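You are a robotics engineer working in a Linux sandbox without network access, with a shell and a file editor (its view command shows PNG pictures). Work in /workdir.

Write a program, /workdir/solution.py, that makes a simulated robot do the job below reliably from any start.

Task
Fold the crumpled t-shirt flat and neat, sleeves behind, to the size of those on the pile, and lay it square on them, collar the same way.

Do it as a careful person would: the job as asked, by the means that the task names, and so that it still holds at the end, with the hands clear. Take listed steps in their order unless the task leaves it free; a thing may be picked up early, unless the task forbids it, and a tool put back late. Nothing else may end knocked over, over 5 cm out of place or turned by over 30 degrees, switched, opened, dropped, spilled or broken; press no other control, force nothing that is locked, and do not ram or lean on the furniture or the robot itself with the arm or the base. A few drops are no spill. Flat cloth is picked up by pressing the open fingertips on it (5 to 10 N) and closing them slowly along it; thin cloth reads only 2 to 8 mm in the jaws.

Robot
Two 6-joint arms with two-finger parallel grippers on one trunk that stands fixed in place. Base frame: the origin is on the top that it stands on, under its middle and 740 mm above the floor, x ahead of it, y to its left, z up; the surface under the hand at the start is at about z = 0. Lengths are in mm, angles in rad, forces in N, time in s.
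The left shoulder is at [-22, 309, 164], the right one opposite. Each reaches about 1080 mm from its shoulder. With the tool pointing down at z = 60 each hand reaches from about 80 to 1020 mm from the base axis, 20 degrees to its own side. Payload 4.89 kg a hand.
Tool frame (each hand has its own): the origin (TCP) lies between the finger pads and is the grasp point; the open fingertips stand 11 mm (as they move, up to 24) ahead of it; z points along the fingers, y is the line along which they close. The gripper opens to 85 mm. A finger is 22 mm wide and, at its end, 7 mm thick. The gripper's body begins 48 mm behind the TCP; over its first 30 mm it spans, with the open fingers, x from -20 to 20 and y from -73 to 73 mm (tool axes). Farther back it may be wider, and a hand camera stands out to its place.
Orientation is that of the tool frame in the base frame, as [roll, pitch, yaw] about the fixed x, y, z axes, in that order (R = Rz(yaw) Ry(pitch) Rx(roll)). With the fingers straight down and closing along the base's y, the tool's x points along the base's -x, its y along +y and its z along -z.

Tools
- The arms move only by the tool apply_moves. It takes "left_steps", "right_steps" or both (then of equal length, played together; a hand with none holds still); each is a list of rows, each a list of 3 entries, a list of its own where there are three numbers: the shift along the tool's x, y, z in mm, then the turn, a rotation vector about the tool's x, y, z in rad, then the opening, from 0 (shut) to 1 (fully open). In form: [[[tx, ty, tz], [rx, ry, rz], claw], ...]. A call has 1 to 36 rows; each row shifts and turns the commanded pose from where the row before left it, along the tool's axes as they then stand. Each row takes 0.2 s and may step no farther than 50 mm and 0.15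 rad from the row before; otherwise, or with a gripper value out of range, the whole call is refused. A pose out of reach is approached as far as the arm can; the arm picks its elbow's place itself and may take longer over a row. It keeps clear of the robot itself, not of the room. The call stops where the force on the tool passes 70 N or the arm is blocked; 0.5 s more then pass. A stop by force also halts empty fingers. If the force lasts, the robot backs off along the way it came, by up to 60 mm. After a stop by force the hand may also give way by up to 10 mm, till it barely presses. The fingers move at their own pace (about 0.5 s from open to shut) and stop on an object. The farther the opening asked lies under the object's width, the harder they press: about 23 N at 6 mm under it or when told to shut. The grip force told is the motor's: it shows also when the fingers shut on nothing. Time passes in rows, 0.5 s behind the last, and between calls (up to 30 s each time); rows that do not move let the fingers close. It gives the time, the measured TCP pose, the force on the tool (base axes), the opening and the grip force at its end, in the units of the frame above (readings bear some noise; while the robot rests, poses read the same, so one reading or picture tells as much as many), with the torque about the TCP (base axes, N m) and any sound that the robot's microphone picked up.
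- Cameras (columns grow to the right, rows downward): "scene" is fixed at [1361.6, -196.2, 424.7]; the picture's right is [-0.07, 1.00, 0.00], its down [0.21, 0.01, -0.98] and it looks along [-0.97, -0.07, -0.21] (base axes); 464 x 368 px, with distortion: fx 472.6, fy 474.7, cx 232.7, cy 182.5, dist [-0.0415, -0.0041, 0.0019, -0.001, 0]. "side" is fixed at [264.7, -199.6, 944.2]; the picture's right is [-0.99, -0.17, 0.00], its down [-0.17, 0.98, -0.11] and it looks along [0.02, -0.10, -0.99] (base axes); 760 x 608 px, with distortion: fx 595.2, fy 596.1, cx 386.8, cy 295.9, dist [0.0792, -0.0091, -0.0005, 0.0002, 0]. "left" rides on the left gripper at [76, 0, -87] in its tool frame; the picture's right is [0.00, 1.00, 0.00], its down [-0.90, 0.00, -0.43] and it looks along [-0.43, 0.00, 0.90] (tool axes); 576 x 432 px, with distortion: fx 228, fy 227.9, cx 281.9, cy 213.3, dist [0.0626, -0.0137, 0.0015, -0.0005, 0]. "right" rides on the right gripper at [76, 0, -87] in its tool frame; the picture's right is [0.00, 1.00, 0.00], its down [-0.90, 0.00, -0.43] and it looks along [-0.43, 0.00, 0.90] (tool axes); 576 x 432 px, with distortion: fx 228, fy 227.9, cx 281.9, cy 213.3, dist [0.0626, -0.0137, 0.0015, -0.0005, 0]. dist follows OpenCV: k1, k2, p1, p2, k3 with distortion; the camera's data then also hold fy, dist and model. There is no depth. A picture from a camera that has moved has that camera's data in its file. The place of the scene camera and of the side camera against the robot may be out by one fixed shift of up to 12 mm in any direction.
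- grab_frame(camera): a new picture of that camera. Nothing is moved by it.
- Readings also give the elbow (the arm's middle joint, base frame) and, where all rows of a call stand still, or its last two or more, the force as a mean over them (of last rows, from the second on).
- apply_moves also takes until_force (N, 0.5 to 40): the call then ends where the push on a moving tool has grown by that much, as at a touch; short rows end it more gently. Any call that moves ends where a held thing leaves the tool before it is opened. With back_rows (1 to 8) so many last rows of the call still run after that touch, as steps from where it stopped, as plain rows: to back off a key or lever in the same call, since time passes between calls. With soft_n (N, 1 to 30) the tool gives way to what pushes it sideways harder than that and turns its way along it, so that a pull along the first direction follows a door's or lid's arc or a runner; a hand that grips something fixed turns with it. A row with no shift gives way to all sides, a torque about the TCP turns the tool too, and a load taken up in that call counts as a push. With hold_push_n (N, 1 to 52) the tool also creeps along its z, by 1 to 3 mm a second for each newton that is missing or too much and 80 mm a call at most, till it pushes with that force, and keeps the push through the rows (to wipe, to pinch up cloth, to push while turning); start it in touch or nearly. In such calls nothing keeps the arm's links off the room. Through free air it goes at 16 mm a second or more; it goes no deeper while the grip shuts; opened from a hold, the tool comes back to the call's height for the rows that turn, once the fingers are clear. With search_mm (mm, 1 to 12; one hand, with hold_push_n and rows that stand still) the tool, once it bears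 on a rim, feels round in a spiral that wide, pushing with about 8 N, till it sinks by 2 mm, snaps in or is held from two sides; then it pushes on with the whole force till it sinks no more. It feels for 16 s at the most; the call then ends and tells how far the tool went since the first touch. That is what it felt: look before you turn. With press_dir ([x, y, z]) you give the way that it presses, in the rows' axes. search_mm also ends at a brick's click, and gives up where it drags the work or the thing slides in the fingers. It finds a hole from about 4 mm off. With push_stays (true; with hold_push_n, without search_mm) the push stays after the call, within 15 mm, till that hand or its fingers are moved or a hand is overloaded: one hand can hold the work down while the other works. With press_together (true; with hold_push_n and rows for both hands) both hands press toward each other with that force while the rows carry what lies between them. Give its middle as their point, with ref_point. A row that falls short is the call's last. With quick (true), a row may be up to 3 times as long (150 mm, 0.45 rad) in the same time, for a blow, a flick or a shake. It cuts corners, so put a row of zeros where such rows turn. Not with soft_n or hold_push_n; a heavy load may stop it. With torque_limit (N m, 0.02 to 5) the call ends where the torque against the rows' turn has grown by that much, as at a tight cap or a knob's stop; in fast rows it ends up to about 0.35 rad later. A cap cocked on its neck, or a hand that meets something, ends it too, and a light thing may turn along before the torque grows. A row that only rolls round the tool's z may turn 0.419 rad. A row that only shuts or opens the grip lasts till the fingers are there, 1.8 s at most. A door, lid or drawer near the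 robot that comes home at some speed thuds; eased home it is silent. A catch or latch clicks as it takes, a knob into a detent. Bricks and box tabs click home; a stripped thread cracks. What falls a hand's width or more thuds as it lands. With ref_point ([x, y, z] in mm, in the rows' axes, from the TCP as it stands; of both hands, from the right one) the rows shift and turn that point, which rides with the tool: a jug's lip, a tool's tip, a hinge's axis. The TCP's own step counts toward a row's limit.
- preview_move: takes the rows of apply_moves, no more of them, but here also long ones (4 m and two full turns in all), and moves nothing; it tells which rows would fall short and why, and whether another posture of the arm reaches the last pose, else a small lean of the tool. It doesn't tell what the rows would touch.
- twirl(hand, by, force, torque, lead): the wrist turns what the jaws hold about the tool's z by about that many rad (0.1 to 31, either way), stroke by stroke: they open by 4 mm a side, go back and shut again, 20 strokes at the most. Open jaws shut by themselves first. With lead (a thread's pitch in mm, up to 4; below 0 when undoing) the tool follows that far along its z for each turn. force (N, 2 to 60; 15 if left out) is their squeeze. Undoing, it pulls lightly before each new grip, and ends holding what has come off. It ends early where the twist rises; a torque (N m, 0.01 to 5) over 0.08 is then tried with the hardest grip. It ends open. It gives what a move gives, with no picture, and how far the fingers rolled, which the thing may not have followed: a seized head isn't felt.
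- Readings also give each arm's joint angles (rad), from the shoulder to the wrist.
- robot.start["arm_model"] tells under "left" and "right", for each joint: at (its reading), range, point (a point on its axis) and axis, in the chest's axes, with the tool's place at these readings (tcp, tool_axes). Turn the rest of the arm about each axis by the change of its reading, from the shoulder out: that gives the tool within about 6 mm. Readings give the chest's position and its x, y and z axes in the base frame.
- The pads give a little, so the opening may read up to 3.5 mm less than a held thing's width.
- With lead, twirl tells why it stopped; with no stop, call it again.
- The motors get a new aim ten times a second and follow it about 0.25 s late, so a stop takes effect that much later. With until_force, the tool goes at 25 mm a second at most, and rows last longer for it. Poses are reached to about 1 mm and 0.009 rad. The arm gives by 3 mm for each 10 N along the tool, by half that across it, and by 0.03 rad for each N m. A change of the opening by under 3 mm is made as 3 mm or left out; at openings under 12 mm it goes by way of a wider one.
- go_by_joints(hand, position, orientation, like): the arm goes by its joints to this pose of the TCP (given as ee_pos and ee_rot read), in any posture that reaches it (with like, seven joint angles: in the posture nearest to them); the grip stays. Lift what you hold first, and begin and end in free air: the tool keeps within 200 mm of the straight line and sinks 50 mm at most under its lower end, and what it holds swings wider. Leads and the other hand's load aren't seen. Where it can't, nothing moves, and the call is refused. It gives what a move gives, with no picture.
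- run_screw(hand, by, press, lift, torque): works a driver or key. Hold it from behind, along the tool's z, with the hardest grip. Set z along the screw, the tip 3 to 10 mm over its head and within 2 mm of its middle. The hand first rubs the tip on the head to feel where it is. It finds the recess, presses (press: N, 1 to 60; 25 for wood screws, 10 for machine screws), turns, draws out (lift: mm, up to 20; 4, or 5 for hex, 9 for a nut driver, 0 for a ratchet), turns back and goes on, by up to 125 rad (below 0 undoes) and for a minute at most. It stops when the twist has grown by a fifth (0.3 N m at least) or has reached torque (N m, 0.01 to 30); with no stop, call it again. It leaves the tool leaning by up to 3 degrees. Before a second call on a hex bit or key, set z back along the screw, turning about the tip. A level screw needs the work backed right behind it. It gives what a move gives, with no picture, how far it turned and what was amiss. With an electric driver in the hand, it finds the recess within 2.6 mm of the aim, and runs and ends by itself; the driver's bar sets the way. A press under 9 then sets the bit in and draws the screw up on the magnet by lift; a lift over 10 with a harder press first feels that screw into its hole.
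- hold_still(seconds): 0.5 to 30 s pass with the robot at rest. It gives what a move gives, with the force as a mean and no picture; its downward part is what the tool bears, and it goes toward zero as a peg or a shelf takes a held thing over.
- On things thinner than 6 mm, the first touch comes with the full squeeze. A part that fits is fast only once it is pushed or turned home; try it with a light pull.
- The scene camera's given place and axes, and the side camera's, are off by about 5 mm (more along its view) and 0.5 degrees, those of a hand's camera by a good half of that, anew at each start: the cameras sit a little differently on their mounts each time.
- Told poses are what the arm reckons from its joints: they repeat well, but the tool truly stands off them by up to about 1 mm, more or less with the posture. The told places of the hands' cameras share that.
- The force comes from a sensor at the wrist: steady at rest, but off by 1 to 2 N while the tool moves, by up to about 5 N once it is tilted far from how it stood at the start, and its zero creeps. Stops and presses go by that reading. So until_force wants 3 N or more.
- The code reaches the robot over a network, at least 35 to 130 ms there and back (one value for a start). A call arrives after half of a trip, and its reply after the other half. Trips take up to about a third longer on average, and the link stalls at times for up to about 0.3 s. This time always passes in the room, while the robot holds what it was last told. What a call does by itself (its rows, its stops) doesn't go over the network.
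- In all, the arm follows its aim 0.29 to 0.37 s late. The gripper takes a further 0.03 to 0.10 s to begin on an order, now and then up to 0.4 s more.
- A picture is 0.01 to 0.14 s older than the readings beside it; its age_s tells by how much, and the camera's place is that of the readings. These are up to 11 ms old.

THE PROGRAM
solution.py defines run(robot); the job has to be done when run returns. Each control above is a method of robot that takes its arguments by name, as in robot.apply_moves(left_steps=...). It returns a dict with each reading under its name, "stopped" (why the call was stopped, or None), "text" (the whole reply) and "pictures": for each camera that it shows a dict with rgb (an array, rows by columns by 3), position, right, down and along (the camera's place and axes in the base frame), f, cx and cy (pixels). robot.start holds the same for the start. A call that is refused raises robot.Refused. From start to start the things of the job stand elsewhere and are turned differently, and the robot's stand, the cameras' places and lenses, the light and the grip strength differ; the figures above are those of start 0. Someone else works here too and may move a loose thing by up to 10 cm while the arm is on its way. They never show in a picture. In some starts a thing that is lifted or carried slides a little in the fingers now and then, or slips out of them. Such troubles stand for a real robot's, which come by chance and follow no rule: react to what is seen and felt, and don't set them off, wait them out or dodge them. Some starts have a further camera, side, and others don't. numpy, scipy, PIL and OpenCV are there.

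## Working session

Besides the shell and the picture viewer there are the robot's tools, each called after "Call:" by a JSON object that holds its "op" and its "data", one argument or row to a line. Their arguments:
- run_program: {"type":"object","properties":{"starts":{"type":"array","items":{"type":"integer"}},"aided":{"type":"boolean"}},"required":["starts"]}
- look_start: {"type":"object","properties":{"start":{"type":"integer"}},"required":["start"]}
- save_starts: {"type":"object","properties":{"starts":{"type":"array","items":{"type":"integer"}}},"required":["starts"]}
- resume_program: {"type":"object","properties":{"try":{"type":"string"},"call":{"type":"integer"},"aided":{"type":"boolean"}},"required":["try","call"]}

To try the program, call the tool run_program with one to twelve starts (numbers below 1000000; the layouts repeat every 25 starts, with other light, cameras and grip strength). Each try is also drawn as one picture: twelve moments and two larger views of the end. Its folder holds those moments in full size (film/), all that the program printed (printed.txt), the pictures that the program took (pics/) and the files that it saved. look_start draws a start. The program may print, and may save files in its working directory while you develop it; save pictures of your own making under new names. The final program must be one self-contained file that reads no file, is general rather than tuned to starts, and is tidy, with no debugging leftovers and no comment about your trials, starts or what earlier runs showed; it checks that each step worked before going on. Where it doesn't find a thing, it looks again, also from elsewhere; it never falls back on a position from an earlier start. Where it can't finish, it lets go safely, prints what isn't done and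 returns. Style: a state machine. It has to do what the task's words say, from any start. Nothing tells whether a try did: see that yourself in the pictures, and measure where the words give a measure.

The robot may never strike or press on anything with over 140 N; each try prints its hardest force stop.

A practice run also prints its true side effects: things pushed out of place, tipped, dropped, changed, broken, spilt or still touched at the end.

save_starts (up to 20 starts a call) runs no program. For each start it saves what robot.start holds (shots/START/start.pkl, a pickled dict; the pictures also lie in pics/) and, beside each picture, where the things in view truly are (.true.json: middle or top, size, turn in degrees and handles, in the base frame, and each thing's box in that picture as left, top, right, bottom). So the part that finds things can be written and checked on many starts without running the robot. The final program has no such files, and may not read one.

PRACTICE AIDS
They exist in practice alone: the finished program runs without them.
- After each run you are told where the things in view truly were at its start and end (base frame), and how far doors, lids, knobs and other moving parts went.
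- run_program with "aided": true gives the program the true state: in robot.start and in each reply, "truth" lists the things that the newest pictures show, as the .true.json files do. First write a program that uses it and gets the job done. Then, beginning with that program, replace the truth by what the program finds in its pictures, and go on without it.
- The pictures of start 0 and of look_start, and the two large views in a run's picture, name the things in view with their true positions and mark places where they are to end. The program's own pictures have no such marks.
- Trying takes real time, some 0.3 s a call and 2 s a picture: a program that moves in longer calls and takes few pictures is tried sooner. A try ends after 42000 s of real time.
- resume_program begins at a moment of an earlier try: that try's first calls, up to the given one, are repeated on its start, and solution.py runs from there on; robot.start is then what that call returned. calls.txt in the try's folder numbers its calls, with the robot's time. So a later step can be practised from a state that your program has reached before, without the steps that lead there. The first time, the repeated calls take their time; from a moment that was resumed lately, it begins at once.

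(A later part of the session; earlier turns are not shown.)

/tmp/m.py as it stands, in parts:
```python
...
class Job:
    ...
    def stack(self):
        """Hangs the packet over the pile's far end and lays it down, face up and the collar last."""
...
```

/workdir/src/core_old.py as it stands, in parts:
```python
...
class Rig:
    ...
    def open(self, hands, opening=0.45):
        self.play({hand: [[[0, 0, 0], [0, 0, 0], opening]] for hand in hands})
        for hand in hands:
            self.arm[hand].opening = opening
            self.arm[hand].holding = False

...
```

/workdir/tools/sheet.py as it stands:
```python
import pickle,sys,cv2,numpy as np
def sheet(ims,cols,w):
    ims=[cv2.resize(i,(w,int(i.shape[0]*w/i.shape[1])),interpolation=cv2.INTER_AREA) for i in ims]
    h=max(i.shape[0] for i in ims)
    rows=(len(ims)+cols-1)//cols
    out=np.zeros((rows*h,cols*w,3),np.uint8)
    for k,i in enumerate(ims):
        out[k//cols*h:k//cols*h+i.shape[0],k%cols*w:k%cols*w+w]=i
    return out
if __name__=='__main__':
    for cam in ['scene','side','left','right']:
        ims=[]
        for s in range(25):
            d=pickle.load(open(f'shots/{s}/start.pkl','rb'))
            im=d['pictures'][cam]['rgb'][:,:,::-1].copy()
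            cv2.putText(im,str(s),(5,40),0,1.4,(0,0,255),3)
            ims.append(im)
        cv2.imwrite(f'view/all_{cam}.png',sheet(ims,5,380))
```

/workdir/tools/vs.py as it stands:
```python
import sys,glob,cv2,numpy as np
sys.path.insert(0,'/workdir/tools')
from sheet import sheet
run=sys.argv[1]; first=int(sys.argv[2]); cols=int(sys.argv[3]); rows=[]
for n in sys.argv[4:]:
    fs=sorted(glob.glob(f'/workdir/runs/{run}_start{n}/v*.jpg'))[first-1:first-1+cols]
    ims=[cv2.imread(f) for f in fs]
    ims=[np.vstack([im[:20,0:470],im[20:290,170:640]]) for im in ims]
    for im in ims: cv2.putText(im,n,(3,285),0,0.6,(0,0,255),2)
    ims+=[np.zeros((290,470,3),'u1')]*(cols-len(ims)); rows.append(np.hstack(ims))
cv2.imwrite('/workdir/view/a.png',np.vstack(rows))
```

View /workdir/view/a.png

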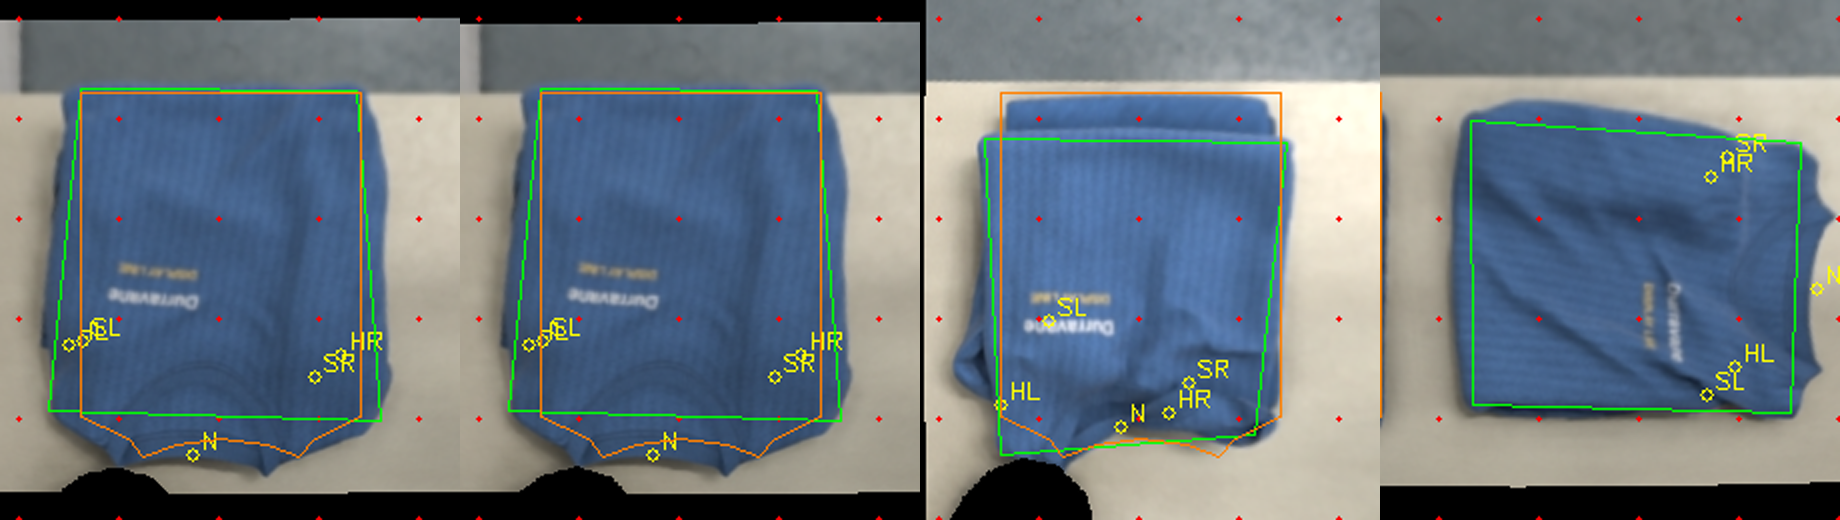

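```bash
which gcc cc g++ clang tcc rustc go as ld; python -V; python -c "
import importlib
for m in ('numba','cffi','llvmlite','torch','jax','cython','matplotlib','numexpr','sksparse'):
    try: importlib.import_module(m); print(m,'yes')
    except Exception as e: print(m,'no')
import numpy,scipy,cv2; print(numpy.__version__,scipy.__version__,cv2.__version__)"; nproc; lscpu | grep -i 'model name\|flags' | cut -c1-200; cd /workdir; python tools/vs.py 021 2 4 50 51 52 53 54 55
```

```text
Python 3.13.15
numba no
cffi no
llvmlite no
torch no
jax no
cython no
matplotlib no
numexpr no
sksparse no
2.3.5 1.16.1 4.12.0
2which: no gcc in (/usr/local/sbin:/usr/local/bin:/usr/sbin:/usr/bin:/sbin:/bin)
which: no cc in (/usr/local/sbin:/usr/local/bin:/usr/sbin:/usr/bin:/sbin:/bin)
which: no g++ in (/usr/local/sbin:/usr/local/bin:/usr/sbin:/usr/bin:/sbin:/bin)
which: no clang in (/usr/local/sbin:/usr/local/bin:/usr/sbin:/usr/bin:/sbin:/bin)
which: no tcc in (/usr/local/sbin:/usr/local/bin:/usr/sbin:/usr/bin:/sbin:/bin)
which: no rustc in (/usr/local/sbin:/usr/local/bin:/usr/sbin:/usr/bin:/sbin:/bin)
which: no go in (/usr/local/sbin:/usr/local/bin:/usr/sbin:/usr/bin:/sbin:/bin)
which: no as in (/usr/local/sbin:/usr/local/bin:/usr/sbin:/usr/bin:/sbin:/bin)
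which: no ld in (/usr/local/sbin:/usr/local/bin:/usr/sbin:/usr/bin:/sbin:/bin)
bash: lscpu: command not found
```

View /workdir/view/a.png

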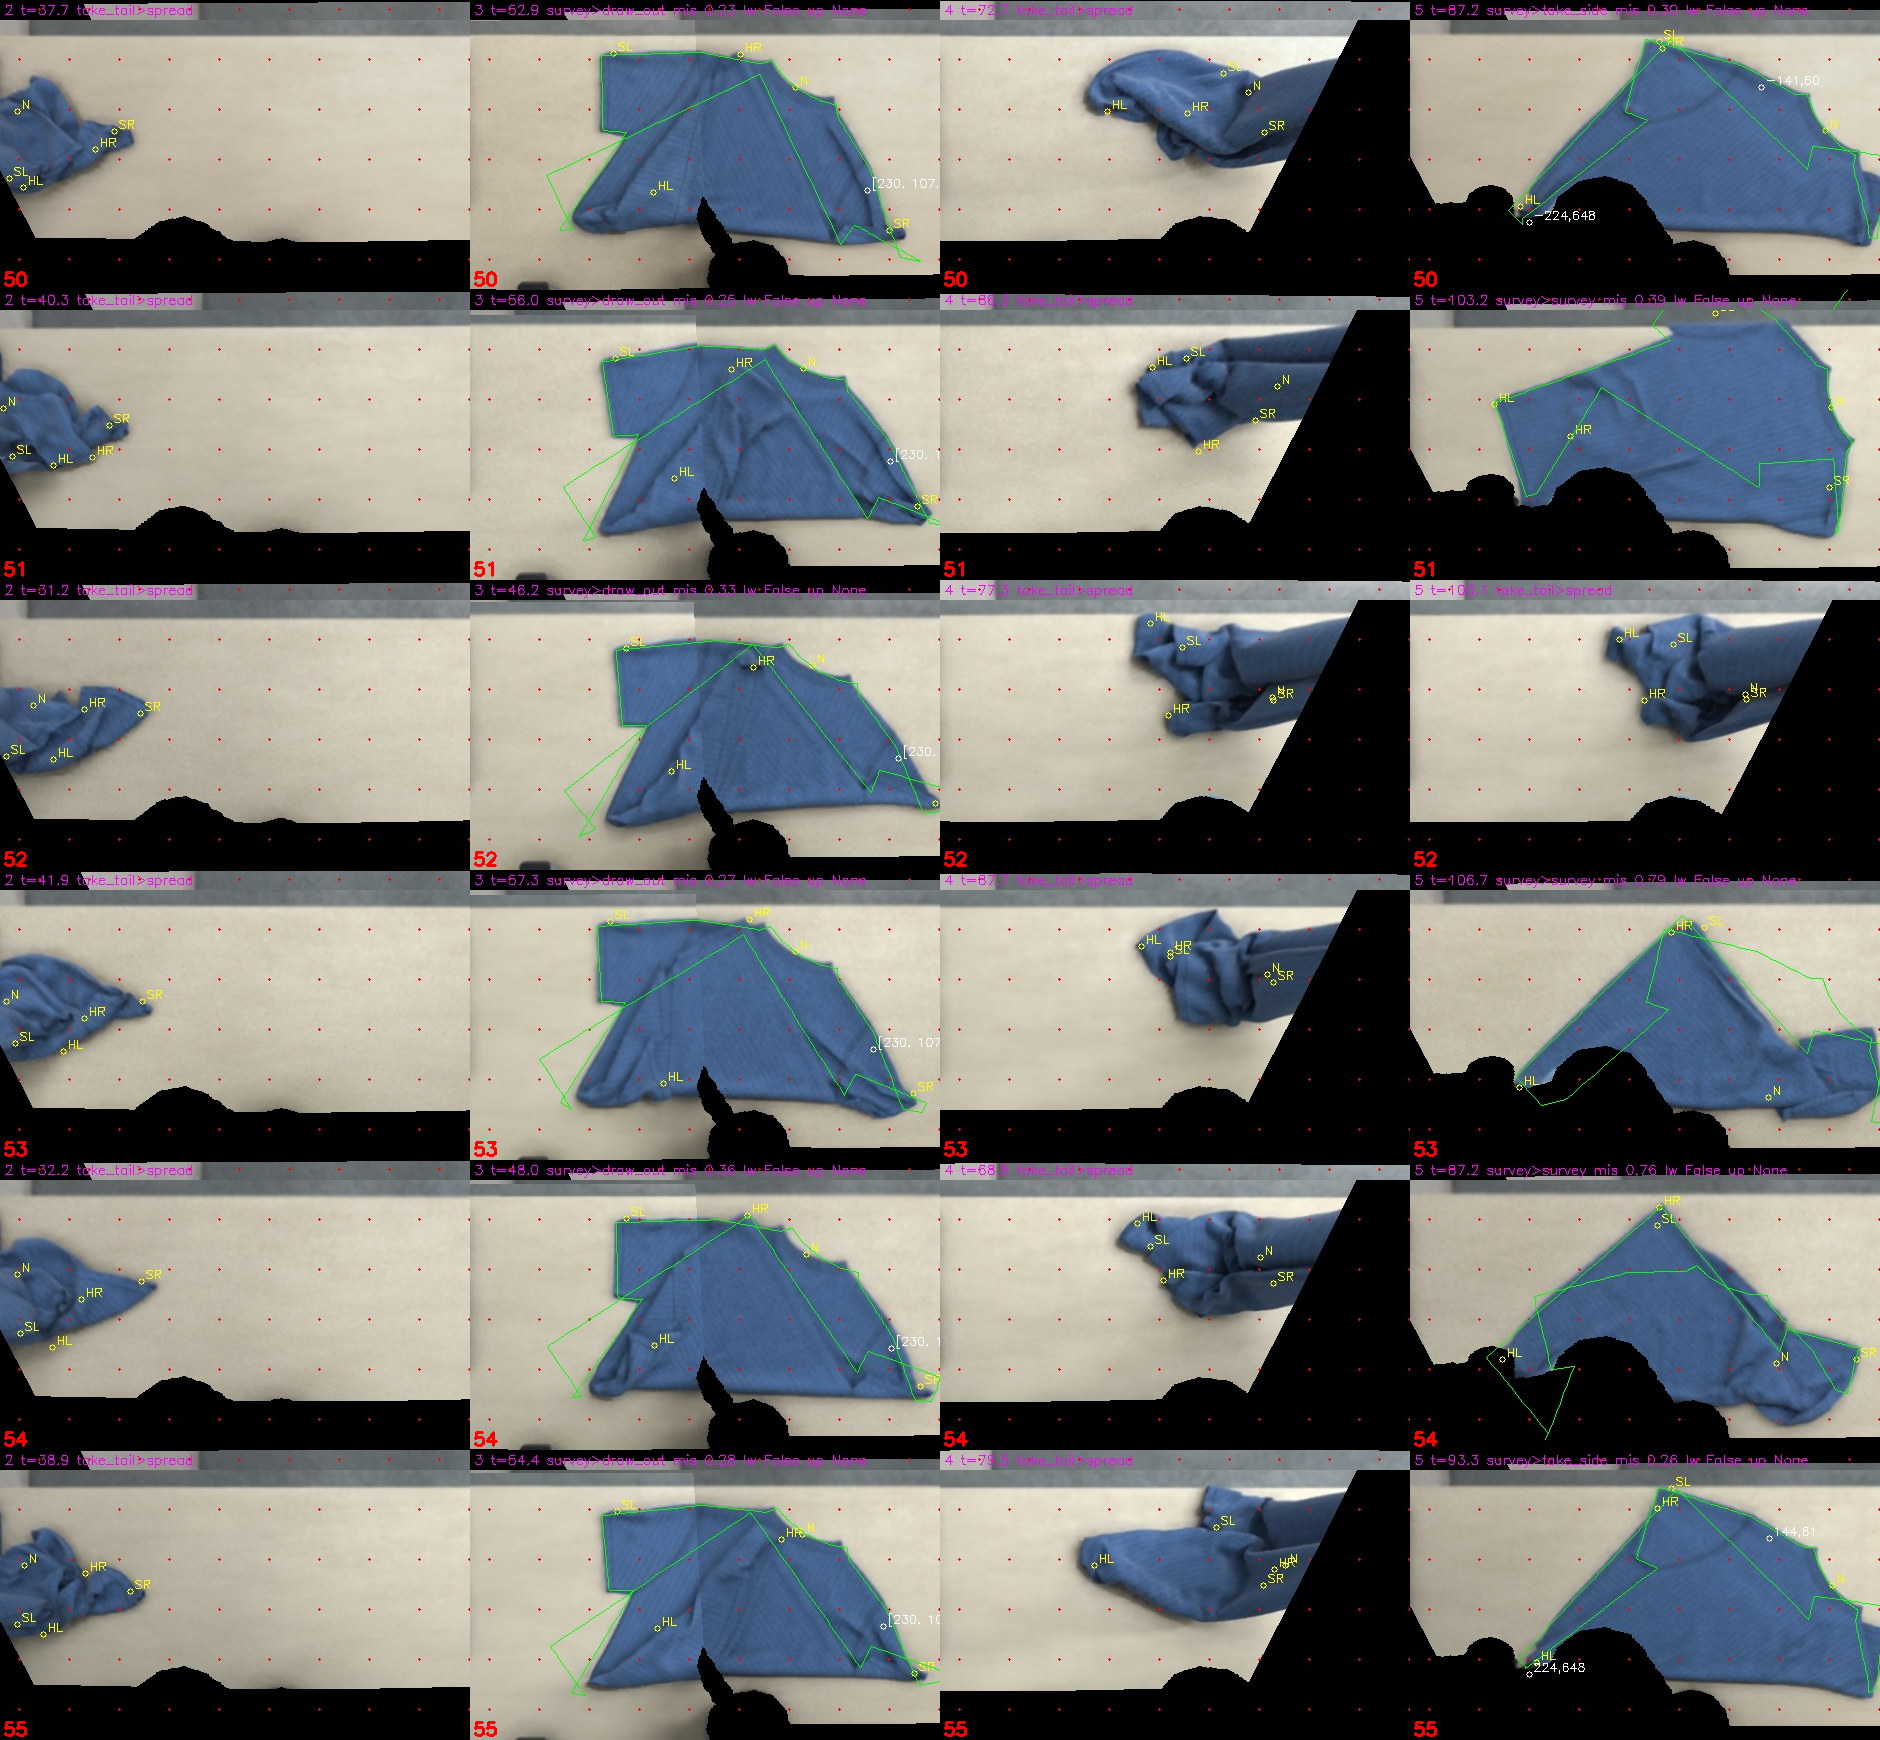

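```bash
mkdir -p /workdir/tools/cl && cd /workdir/tools/cl && cat > cloth.py <<'E'
# A small cloth model (one sheet standing for the shirt's two plies), mm / s / unit areal mass.
import os; os.environ['OMP_NUM_THREADS']='1'; os.environ['OPENBLAS_NUM_THREADS']='1'
import numpy as np, cv2, math, pickle, copy
import scipy.sparse as sp
from scipy.spatial import Delaunay, cKDTree
from scipy.spatial.transform import Rotation as Rot
SIDE=np.array([(0,17),(45,12),(78,0),(93,18),(206,68),(365,185),(277,307),(236,283),(236,660)],float)
OUT=np.r_[SIDE,SIDE[:0:-1]*[-1,1]]
def top(u): return float(np.interp(abs(u),SIDE[:6,0],SIDE[:6,1]))
G=9810.
def cross(a,b):
    return np.stack([a[:,1]*b[:,2]-a[:,2]*b[:,1],a[:,2]*b[:,0]-a[:,0]*b[:,2],a[:,0]*b[:,1]-a[:,1]*b[:,0]],1)
def dot(a,b): return np.einsum('ij,ij->i',a,b)
def mesh(h,seed=0):
    poly=OUT.astype(np.float32); n=round(236/h); du=236/n; dv=660/round(660/h)
    pts=[]
    for a,b in zip(OUT,np.roll(OUT,-1,0)):
        L=np.linalg.norm(b-a)
        if abs(a[0])==236 and abs(b[0])==236:
            pts+= [a]+[(a[0],v) for v in np.arange(660-dv,283+0.55*dv,-dv)]
        elif a[1]==660 and b[1]==660: pts+=list(np.linspace(a,b,2*n+1)[:-1])
        else: pts+=list(np.linspace(a,b,max(1,round(L/h))+1)[:-1])
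    for u in np.arange(-20,21)*du:
        for v in np.arange(660,0,-dv):
            if cv2.pointPolygonTest(poly,(float(u),float(v)),True)>0.62*h: pts.append((u,v))
    P=np.array(pts,float); rng=np.random.default_rng(seed)
    T=Delaunay(P+rng.normal(0,0.01,P.shape)).simplices
    e1,e2=P[T[:,1]]-P[T[:,0]],P[T[:,2]]-P[T[:,0]]; A=(e1[:,0]*e2[:,1]-e1[:,1]*e2[:,0])/2
    T[A<0]=T[A<0][:,::-1]
    ok=np.array([cv2.pointPolygonTest(poly,tuple(map(float,c)),True)>1 for c in P[T].mean(1)])&(np.abs(A)>20)
    return P,T[ok],np.abs(A[ok])
class Cloth:
    def __init__(s,h=21.5,Lg=14.,th=4.,mu=0.7,mut=0.5,Y=9e8,diag=0.35,drag=3.0,seed=0):
        s.uv,s.T,A=mesh(h,seed); N=s.N=len(s.uv); s.th,s.mu,s.mut,s.drag,s.h=th,mu,mut,drag,h
        s.m=np.bincount(s.T.ravel(),np.repeat(A/3,3),N); s.w=s.m.copy(); s.m=np.maximum(s.m,0.8*h*h)
        ed={}
        for t,(a,b,c) in enumerate(s.T):
            for i,j,k in((a,b,c),(b,c,a),(c,a,b)): ed.setdefault((min(i,j),max(i,j)),[]).append((i,j,k,t))
        E=np.array(list(ed)); s.E=E; n=len(E)
        s.D=sp.csr_matrix((np.tile([1.,-1.],n),E.ravel(),np.arange(0,2*n+1,2)),(n,N)); s.Dt=s.D.T.tocsr()
        d=s.uv[E[:,0]]-s.uv[E[:,1]]; s.L=np.linalg.norm(d,axis=1)
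        s.k=Y*np.where((np.abs(d).min(1)>0.6*h)&(s.L>1.25*h),diag,1.0)
        H=[(v[0][0],v[0][1],v[0][2],v[1][2],A[v[0][3]]+A[v[1][3]]) for v in ed.values() if len(v)==2]
        s.H=np.array([x[:4] for x in H]); l=np.linalg.norm(s.uv[s.H[:,0]]-s.uv[s.H[:,1]],axis=1)
        s.kb=G*Lg**3*l*l/np.array([x[4] for x in H]); s.ang=np.zeros(len(H))
        nh=len(H); s.S=sp.csr_matrix((np.ones(4*nh),(s.H.T.ravel(),np.arange(4*nh))),(N,4*nh))
        s.cuv=s.uv[s.T].mean(1); s.v=np.zeros((N,3)); s.x=np.zeros((N,3)); s.dt=4.5e-4; s.t=0
        s.grips={}; s.boxes=[]; s.edge=550.; s.keys=np.zeros(0,int); s.slip=np.zeros((0,3)); s.sign=np.zeros(0); s.gs=np.zeros((N,3)); s.n=0
        s.film=[]
    def place(s,origin,heading,face_up=True):
        """collar tips' middle at origin, v along heading; u>0 is the wearer's left"""
        a=np.array([math.cos(heading),math.sin(heading)]); b=np.array([-a[1],a[0]])*(1 if face_up else -1)
        s.x=np.c_[np.array(origin)+s.uv[:,1:]*a+s.uv[:,:1]*b,np.full(s.N,s.th/2)]; s.v[:]=0
    def bend(s):
        x=s.x; x0,x1,x2,x3=(x[s.H[:,k]] for k in range(4)); e=x1-x0; a=x2-x0; b=x3-x0
        n1=cross(e,a); n2=cross(b,e); l2=dot(e,e); l=np.sqrt(l2)
        th=np.arctan2(dot(cross(n1,n2),e)/l,dot(n1,n2)); th=s.ang+(th-s.ang+np.pi)%(2*np.pi)-np.pi; s.ang=th
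        tq=s.kb*(th+np.sign(th)*12*np.maximum(np.abs(th)-2.9,0))*l
        f2=n1*(tq/np.maximum(dot(n1,n1),1e4))[:,None]; f3=n2*(tq/np.maximum(dot(n2,n2),1e4))[:,None]
        f1=-(f2*(dot(a,e)/l2)[:,None]+f3*(dot(b,e)/l2)[:,None])
        return s.S@np.concatenate([-f1-f2-f3,f1,f2,f3])
    def broad(s):
        c=s.x[s.T].mean(1); m=cKDTree(s.x).sparse_distance_matrix(cKDTree(c),s.h*0.8+13,output_type='ndarray')
        i,t=m['i'],m['j']; ok=np.linalg.norm(s.uv[i]-s.cuv[t],axis=1)>1.25*s.h; i,t=i[ok],t[ok]
        w,d,n=s.closest(i,t); ok=np.sqrt(dot(d,d))<s.th+11; s.ci,s.ct=i[ok],t[ok]
    def closest(s,i,t):
        X=s.x[s.T]; e1=X[:,1]-X[:,0]; e2=X[:,2]-X[:,0]; n=cross(e1,e2); nn=dot(n,n)+1e-9
        g1=cross(e2,n)/nn[:,None]; g2=cross(n,e1)/nn[:,None]; n/=np.sqrt(nn)[:,None]
        r=s.x[i]-X[t,0]; b1=dot(r,g1[t]); b2=dot(r,g2[t]); w=np.maximum(np.c_[1-b1-b2,b1,b2],0); w/=w.sum(1)[:,None]
        return w,r-e1[t]*w[:,1:2]-e2[t]*w[:,2:3],n[t]
    def narrow(s):
        i,t=s.ci,s.ct; w,d,n=s.closest(i,t); dn=dot(d,n); side2=dot(d,d)-dn*dn
        ok=(np.abs(dn)<s.th+3)&(side2<9); i,t,w,n,dn=i[ok],t[ok],w[ok],n[ok],dn[ok]
        keys=i*100000+t; o=np.argsort(keys); keys,i,t,w,n,dn=keys[o],i[o],t[o],w[o],n[o],dn[o]
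        sign=np.sign(dn); slip=np.zeros((len(i),3))
        if len(s.keys):
            p=np.minimum(np.searchsorted(s.keys,keys),len(s.keys)-1); hit=s.keys[p]==keys
            slip[hit]=s.slip[p[hit]]; hit&=np.abs(dn)<s.th; sign[hit]=s.sign[p[hit]]
        s.keys,s.slip,s.sign,s.cn=keys,slip,sign,n*sign[:,None]; k=len(i)
        s.C=sp.csr_matrix((np.c_[np.ones(k),-w].ravel(),np.c_[i,s.T[t]].ravel(),np.arange(0,4*k+1,4)),(k,s.N)); s.Ct=s.C.T.tocsr()
        load=np.bincount(np.c_[i,s.T[t]].ravel(),np.c_[np.ones(k),w].ravel(),s.N)
        s.kc=s.m[i]*6e5/np.maximum(1,np.maximum(load[i],(load[s.T[t]]*w).sum(1))/2.5)
        s.off=s.C@s.x; s.off=dot(s.off,s.cn)-dn*sign
        # ground: table with a rounded front edge, and boxes with rounded rims
        x=s.x; R=8.; dx=np.maximum(x[:,0]-(s.edge-R),0); dz=np.maximum(x[:,2]+R,0); r=np.hypot(dx,dz)+1e-9
        dist=np.where(x[:,2]<-60,99,r-R); nrm=np.c_[dx/r,0*r,dz/r]; s.gmu=np.full(s.N,s.mut)
        for x0,x1,y0,y1,z in s.boxes:
            R=14.; q=np.c_[x[:,0]-np.clip(x[:,0],x0+R,x1-R),x[:,1]-np.clip(x[:,1],y0+R,y1-R),np.maximum(x[:,2]-z+R,0)]
            r=np.sqrt(dot(q,q))+1e-9; b=(r-R<dist); dist=np.where(b,r-R,dist); nrm[b]=(q/r[:,None])[b]; s.gmu[b]=s.mu
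        s.gn=nrm; s.g0=dot(x,nrm)-dist+s.th/2
    def rub(s,slip,v,n,fn,k,mu):
        slip+=v*s.dt; slip-=n*dot(slip,n)[:,None]; f=np.sqrt(dot(slip,slip))*k+1e-9
        slip*=np.minimum(1,mu*fn/f)[:,None]; return n*fn[:,None]-slip*k[:,None]
    def step(s,targets):
        if s.n%40==0: s.broad()
        if s.n%8==0: s.narrow()
        if s.n%3==0: s.fb=s.bend(); s.fb[:,2]-=G*s.w
        s.n+=1; x,v,dt=s.x,s.v,s.dt
        d=s.D@x; l=np.sqrt(dot(d,d)); e=l-s.L; dv=s.D@v
        f=s.fb-s.Dt@(d*(s.k*np.where(e<0,0.25*e,e)/l)[:,None]+dv*4e3)
        if len(s.keys):
            cv=s.C@v; pen=s.th-(dot(s.C@x,s.cn)-s.off); fn=np.maximum(s.kc*(np.minimum(pen,4)-6e-4*dot(cv,s.cn)),0)*(pen>0)
            f+=s.Ct@s.rub(s.slip,cv,s.cn,fn,s.kc*0.5,s.mu)
        kg=s.m*1e6; pen=s.g0-dot(x,s.gn); fn=np.maximum(kg*(np.minimum(pen,4)-6e-4*dot(v,s.gn)),0)*(pen>0)
        f+=s.rub(s.gs,v,s.gn,fn,kg*0.5,s.gmu)
        v+=f*(dt/s.m)[:,None]; v*=1-s.drag*dt
        for ids,goal in targets: v[ids]=(goal-x[ids])/dt*0.3
        x+=v*dt; s.t+=dt
    def pinch(s,name,place,ridge,opening=36.,layers=9):
        """ridge: heading of the ridge. The hand's place is its fingertips' height (z=0 on the table)."""
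        R=Rot.from_euler('z',ridge).as_matrix(); q=(s.x-[*place[:2],0])@R
        ids=np.where((np.abs(q[:,0])<s.h*0.6)&(np.abs(q[:,1])<opening/2+s.h*0.25))[0]
        ids=ids[np.argsort(-s.x[ids,2])]; groups=[]
        for i in ids:
            for g in groups:
                if np.linalg.norm(s.uv[g]-s.uv[i],axis=1).min()<1.5*s.h: g.append(i); break
            else: groups.append([i])
        groups.sort(key=lambda g:-s.x[g,2].mean()); groups=groups[:layers]; ids=[]; loc=[]
        z=float(s.x[groups[0],2].mean())
        for k,g in enumerate(groups):
            half=s.th/2+s.th*(len(groups)-1-k)
            for i in g:
                b=q[i,1]; ids.append(i); loc.append((q[i,0],np.sign(b)*min(abs(b),half),opening/2-max(abs(b)-half,0)-s.th*k-4))
        s.grips[name]=dict(ids=np.array(ids),loc=np.array(loc),start=s.x[ids].copy(),t0=s.t,pose=np.array([*place[:2],z,ridge,0,0.]))
        return [s.uv[g].mean(0).round().tolist() for g in groups]
    def goal(s,g):
        p=g['pose']; R=(Rot.from_rotvec([p[5],-p[4],0])*Rot.from_euler('z',p[3])).as_matrix()
        a=min(1,(s.t-g['t0'])/0.6); return g['start']*(1-a)+a*(p[:3]+g['loc']@R.T)
    def wait(s,T): s.move({},T=T)
    def move(s,poses,speed=220.,T=None):
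        a={n:s.grips[n]['pose'].copy() for n in poses}
        b={n:np.r_[p,a[n][len(p):]] for n,p in poses.items()}
        if T is None: T=max(0.1,max(np.linalg.norm((b[n]-a[n])[:3]) for n in a)/speed)
        k=max(1,round(T/s.dt/20))
        for j in range(k):
            g0={n:s.goal(g) for n,g in s.grips.items()}
            for n in a: s.grips[n]['pose']=a[n]+(b[n]-a[n])*(j+1)/k
            s.t+=20*s.dt; g1={n:s.goal(g) for n,g in s.grips.items()}; s.t-=20*s.dt
            for i in range(20): s.step([(s.grips[n]['ids'],g0[n]+(g1[n]-g0[n])*(i+1)/20) for n in g0])
        assert np.isfinite(s.x).all()
    def release(s,*names):
        for n in names or list(s.grips): del s.grips[n]
    def at(s,u,v):
        i=np.argsort(np.linalg.norm(s.uv-[u,v],axis=1))[:3]; w=1/(np.linalg.norm(s.uv[i]-[u,v],axis=1)+1); return (s.x[i]*w[:,None]).sum(0)/w.sum()
    def draw(s,view='top',size=420,span=760,centre=None,label=''):
        R={'top':[[0,-1,0],[-1,0,0],[0,0,1]],'under':[[0,-1,0],[-1,0,0],[0,0,-1]],'front':[[0,1,0],[0,0,-1],[1,0,0]],'side':[[1,0,0],[0,0,-1],[0,-1,0]]}[view]
        R=np.array(R,float); c=(s.x.min(0)+s.x.max(0))/2 if centre is None else np.array(centre); k=size/span
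        pr=lambda p:((np.asarray(p,float)-c)@R.T)*k+size/2
        P=pr(s.x); im=np.full((size,size,3),235,'u1'); zb=np.full((size,size),-1e9)
        X=s.x[s.T]; n=cross(X[:,1]-X[:,0],X[:,2]-X[:,0]); n/=np.linalg.norm(n,axis=1)[:,None]+1e-9; f=n@R[2]
        lit=0.45+0.55*np.abs(n@(R.T@[0.45,-0.35,0.82]))
        for t,(a,b,d) in enumerate(P[s.T]):
            lo=np.maximum(np.floor(np.minimum(np.minimum(a,b),d)[:2]).astype(int),0); hi=np.minimum(np.ceil(np.maximum(np.maximum(a,b),d)[:2]).astype(int)+1,size)
            den=(b[0]-a[0])*(d[1]-a[1])-(d[0]-a[0])*(b[1]-a[1])
            if abs(den)<1e-6 or (hi<=lo).any(): continue
            yy,xx=np.mgrid[lo[1]:hi[1],lo[0]:hi[0]]; w1=((xx-a[0])*(d[1]-a[1])-(d[0]-a[0])*(yy-a[1]))/den; w2=((b[0]-a[0])*(yy-a[1])-(xx-a[0])*(b[1]-a[1]))/den
            z=a[2]+w1*(b[2]-a[2])+w2*(d[2]-a[2]); m=(w1>=0)&(w2>=0)&(w1+w2<=1)&(z>zb[yy,xx])
            u,v=s.cuv[t]; col=np.array((230,150,90) if f[t]<0 else (150,200,150),float)
            if abs(u)>236 or(abs(u)>206 and v<283): col=col*[0.8,0.8,1.5]
            if math.hypot(u,v)<90: col=col*0.7
            zb[yy[m],xx[m]]=z[m]; im[yy[m],xx[m]]=np.clip(col*lit[t],0,255)
        e=np.zeros_like(zb,bool); e[1:]|=np.abs(zb[1:]-zb[:-1])>2.5; e[:,1:]|=np.abs(zb[:,1:]-zb[:,:-1])>2.5; im[e]=im[e]//2
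        for x0,x1,y0,y1,z in s.boxes:
            for zz in(0,z): cv2.polylines(im,[pr([(x0,y0,zz),(x1,y0,zz),(x1,y1,zz),(x0,y1,zz)])[:,:2].astype(np.int32)],True,(0,128,255),1)
        cv2.line(im,*[tuple(pr(p)[:2].astype(int).tolist()) for p in(((s.edge,-900,0),(s.edge,600,0)) if view!='side' else((0,0,0),(s.edge,0,0)))],(90,90,90),1)
        for g in s.grips.values(): cv2.circle(im,tuple(pr(g['pose'][:3])[:2].astype(int).tolist()),4,(0,0,255),1)
        cv2.putText(im,label,(3,13),0,0.42,(0,0,200),1); return im
    def snap(s,*views,label='',**kw): s.film+=[s.draw(v,label=f'{label} {v} t={s.t:.1f}',**kw) for v in views]
def sheet(ims,cols,f='/workdir/view/a.png'):
    ims=ims+[ims[0]*0]*(-len(ims)%cols); cv2.imwrite(f,np.vstack([np.hstack(ims[i:i+cols]) for i in range(0,len(ims),cols)]))
E
cat > z1.py <<'E'
from cloth import *
import time
c=Cloth(); print(c.N,len(c.T)); c.edge=2000
c.place((345,-540),math.pi/2); t=time.time(); c.wait(0.1)
print(c.at(-143,61),c.at(-143,639))
print(c.pinch('L',c.at(-143,639),math.pi/2),c.pinch('R',c.at(-143,61),math.pi/2)); c.wait(0.7); c.snap('top')
yl,yr=c.grips['L']['pose'][1]+4,c.grips['R']['pose'][1]-4
mv=lambda x,z,sp=220: c.move({'L':(x,yl,z),'R':(x,yr,z)},sp)
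mv(420,560,400); c.wait(1.0); c.snap('front','side'); print(time.time()-t,c.t,c.x.min(0))
mv(420,510); mv(195,290); c.snap('side'); mv(330,160); c.snap('side'); mv(465,20); c.snap('side'); c.release(); c.wait(0.6); c.snap('top','under')
print(time.time()-t,c.t,c.x.min(0),c.x.max(0)); sheet(c.film,4)
E
python z1.py
```

```text
765 1399
[ 485.02468753 -276.38592725    1.99073288] [ 404.25257004 -212.7435737   174.46510754]
[[-21.0, 511.0], [-150.0, 490.0], [0.0, 468.0], [-204.0, 575.0], [-236.0, 596.0], [-161.0, 532.0], [-161.0, 341.0], [-75.0, 543.0], [-174.0, 406.0]] [[-143.0, 57.0]]
13.686782360076904 3.2039999999996573 [ 109.        -498.9731481    2.       ]
22.17613959312439 7.199999999998232 [-1.15984850e+03 -6.08675919e+03  2.00000000e+00] [11273.08254476   295.75830733  5328.42127408]
```

```bash
cd /workdir/tools/cl && cat > /tmp/g.py <<'E'
import sys; sys.path.insert(0,'/workdir/tools/cl')
from cloth import *
c=Cloth(); c.place((345,-540),math.pi/2); c.x+=np.random.default_rng(0).normal(0,1,c.x.shape)
f=c.bend(); E0=(c.kb*c.ang**2/2).sum()
for k in range(3):
    c.x[300,k]+=1e-4; c.bend(); print(f[300,k],-((c.kb*c.ang**2/2).sum()-E0)/1e-4); c.x[300,k]-=1e-4
print(c.L.min(),np.bincount(c.E.ravel()).max())
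E
python /tmp/g.py
```

```text
35956.057750661 35955.753326416016
16398.809305429466 16398.353576660156
-837504.8990819606 -837597.0935821533
13.776775634490704 13
```

```bash
cd /workdir/tools/cl && cat > /tmp/g.py <<'E'
import sys; sys.path.insert(0,'/workdir/tools/cl')
from cloth import *
c=Cloth(); c.place((345,-540),math.pi/2); c.edge=2000
print(c.L.max(), c.uv[np.bincount(c.E.ravel()).argmax()])
im=np.full((700,760,3),255,'u1')
for a,b in c.E: cv2.line(im,tuple((c.uv[a]+[380,20]).astype(int).tolist()),tuple((c.uv[b]+[380,20]).astype(int).tolist()),(0,0,0),1)
cv2.imwrite('/workdir/view/a.png',im)
for k in range(12):
    c.wait(0.009); i=np.abs(c.v).max(1).argmax(); print(c.v[i].round(2),c.uv[i],len(c.keys))
E
python /tmp/g.py
```

```text
472.0 [236. 660.]
[  761.66  3367.96 10380.09] [ 42.90909091 638.70967742] 4
[ 3458.06 34206.95 41749.98] [107.27272727 638.70967742] 4
[ -7157.16 -66351.47  30939.42] [ 64.36363636 617.41935484] 14
[  9940.15 -77924.64 -29882.11] [ 21.45454545 638.70967742] 7
[  23911.88   -4026.02 -127644.62] [-42.90909091 638.70967742] 43
[  58738.1  -185859.41 -145029.23] [-107.27272727  596.12903226] 46
[  41017.41 -126945.22  293428.92] [ 42.90909091 532.25806452] 117
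[ -62562.45 -586737.95 -138288.99] [ 21.45454545 638.70967742] 105
[   9810.32   -3704.47 -323553.66] [-214.54545455  553.5483871 ] 245
[-158588.    516831.05 -161820.43] [-150.18181818  574.83870968] 240
[ 56405.92 325726.31  43737.93] [-193.09090909  617.41935484] 691
[ -77135.81 -155513.44  285913.95] [-150.18181818  574.83870968] 768
```

```bash
cd /workdir/tools/cl && sed -i 's/if abs(a\[0\])==236 and abs(b\[0\])==236:/if abs(a[0])==236 and a[0]==b[0]:/; s/Y=9e8/Y=6e8/' cloth.py && python /tmp/g.py | tail -4 && python z1.py
```

```text
[-0.  0. -0.] [365. 185.] 0
[-0.  0. -0.] [-85.81818182 212.90322581] 0
[ 0. -0.  0.] [302.14285714 272.14285714] 0
[-0.  0.  0.] [-64.36363636 106.4516129 ] 0
769 1420
[ 488.99671681 -480.66633114    1.99097691] [489.094199   102.68830453   1.99089137]
[[-139.0, 639.0]] [[-139.0, 64.0]]
4.627918481826782 3.2039999999996573 [ 392.78611685 -536.54960799   58.0418088 ]
12.161683797836304 7.199999999998232 [ 222.04785208 -537.58185351    1.6083777 ] [479.92093768 121.50541741  24.46218747]
```

View /workdir/view/a.png

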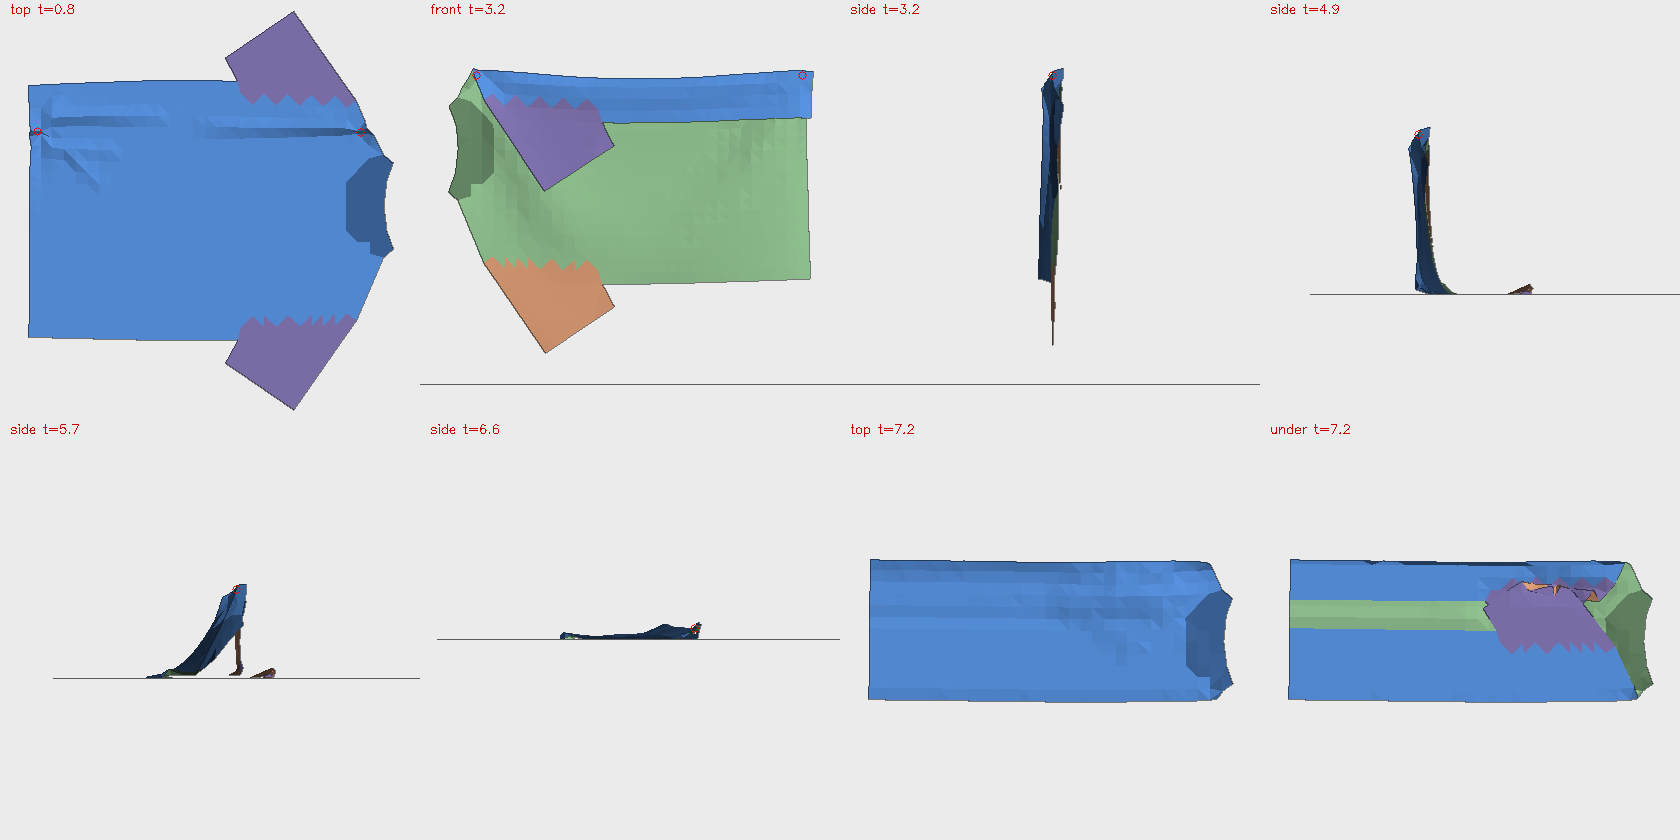

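```bash
cd /workdir/tools/cl && cat > ex.py <<'E'
from cloth import *
import sys,time
from multiprocessing import Pool
Q=math.pi/2
PILE=(165,528,294-141,294+141,38)
def zlay(c,top=560,path=((440,520),(400,480),(165,270),(300,150),(470,18)),snap=False):
    c.pinch('L',c.at(-143,639),Q); c.pinch('R',c.at(-143,61),Q); c.wait(0.7)
    yl,yr=c.grips['L']['pose'][1]+4,c.grips['R']['pose'][1]-4
    mv=lambda x,z,sp=220: c.move({'L':(x,yl,z),'R':(x,yr,z)},sp)
    mv(path[0][0]+30,top,400); c.wait(0.6)
    for x,z in path:
        mv(x,z)
        if snap: c.snap('side')
    c.release(); c.wait(0.5)
def strip_report(c):
    out=[]
    for v in (70,200,360,500,650):
        on=np.abs(c.uv[:,1]-v)<14; x=c.x[on,0]; out.append(f'v{v}: {x.min():.0f}..{x.max():.0f} w{np.ptp(x):.0f} mid{c.at(0,v)[0]-(x.min()+x.max())/2:+.0f}')
    return ' | '.join(out)
def report(c):
    x=c.x; up=(c.uv[:,1]<362)&(np.abs(c.uv[:,0])<165); out=[]
    for a in (225,300,400,490):
        on=np.abs(x[:,0]-a)<18; y=x[on,1]-294; yu=x[on&up,1]-294
        out.append(f'x{a}: {y.min():.0f}..{y.max():.0f} (top {yu.min():.0f}..{yu.max():.0f})' if len(yu) else f'x{a}: -')
    return ' | '.join(out)+f' | x {x[:,0].min():.0f}..{x[:,0].max():.0f} N {c.at(0,17).round()} zmax {x[:,2].max():.0f} zmin {x[:,2].min():.0f}'
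def tlay(c,u,opening=56,v=366,path=((175,400),(185,375),(250,310),(420,150),(505,70)),layers=9,snap=True):
    a,b=c.at(u,v),c.at(-u,v); print(c.pinch('L',a,0,opening,layers),c.pinch('R',b,0,opening,layers)); c.wait(0.7)
    hs=np.linalg.norm((a-b)[:2])/2+2; m=(a+b)/2
    def mv(x,y,z,t,sp=220):
        d=np.array([math.cos(t),math.sin(t)])*hs; c.move({'L':(x+d[0],y+d[1],z,t-math.pi),'R':(x-d[0],y-d[1],z,t-math.pi)},sp)
    mv(m[0],m[1],440,math.pi,300)
    for k in range(1,5): mv(m[0]+(path[0][0]-m[0])*k/4,m[1]+(294-m[1])*k/4,440,math.pi-Q*k/4,250)
    c.wait(0.7)
    if snap: c.snap('front','side',label=f'u{u}',span=600)
    for x,z in path: mv(x,294,z,Q,170)
    c.release(); c.wait(0.6)
    if snap: c.snap('top','under',label=f'u{u}',span=520,centre=(346,294,40))
E
cat > z2.py <<'E'
from ex import *
c=Cloth(); c.edge=2000; c.place((345,-540),Q); zlay(c,snap=True); print(strip_report(c)); c.snap('top','under','side'); c.edge=550; c.boxes=[PILE]
pickle.dump(c,open('/tmp/strip.pkl','wb')); film=c.film
def f(u):
    c=pickle.load(open('/tmp/strip.pkl','rb')); c.film=[]; tlay(c,u); print(u,report(c)); return c.film
for r in Pool(2).map(f,[125,100,85,70]): film+=r
sheet(film,4)
E
time python z2.py
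```

```text
v70: 236..489 w253 mid-27 | v200: 233..489 w256 mid-18 | v360: 230..486 w257 mid-19 | v500: 230..486 w255 mid-17 | v650: 231..485 w254 mid-16
[[86.0, 383.0], [86.0, 351.0], [129.0, 373.0], [129.0, 341.0]] [[-129.0, 362.0], [-172.0, 362.0]]
125 x225: -170..193 (top -134..163) | x300: -196..184 (top -131..164) | x400: -175..172 (top -126..152) | x490: -125..147 (top -123..123) | x 173..544 N [189. 310.  40.] zmax 100 zmin 3
[[86.0, 383.0], [86.0, 351.0], [129.0, 373.0], [129.0, 341.0]] [[-86.0, 362.0], [-215.0, 362.0]]
85 x225: -146..154 (top -137..154) | x300: -148..183 (top -135..149) | x400: -141..138 (top -141..138) | x490: -149..122 (top -143..101) | x 175..543 N [194. 305.  40.] zmax 108 zmin 14
[[107.0, 362.0]] [[-107.0, 362.0], [-193.0, 362.0]]
100 x225: -151..153 (top -143..153) | x300: -178..170 (top -144..149) | x400: -168..136 (top -141..122) | x490: -148..117 (top -142..104) | x 171..539 N [189. 300.  40.] zmax 100 zmin 2
[[64.0, 383.0], [64.0, 351.0], [150.0, 383.0], [150.0, 351.0]] [[-64.0, 362.0], [-236.0, 362.0]]
70 x225: -97..146 (top -97..133) | x300: -109..144 (top -100..121) | x400: -132..129 (top -125..110) | x490: -146..118 (top -143..100) | x 180..544 N [196. 283.  40.] zmax 112 zmin 37
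real	0m50.011s
user	1m22.854s
sys	0m0.484s
```

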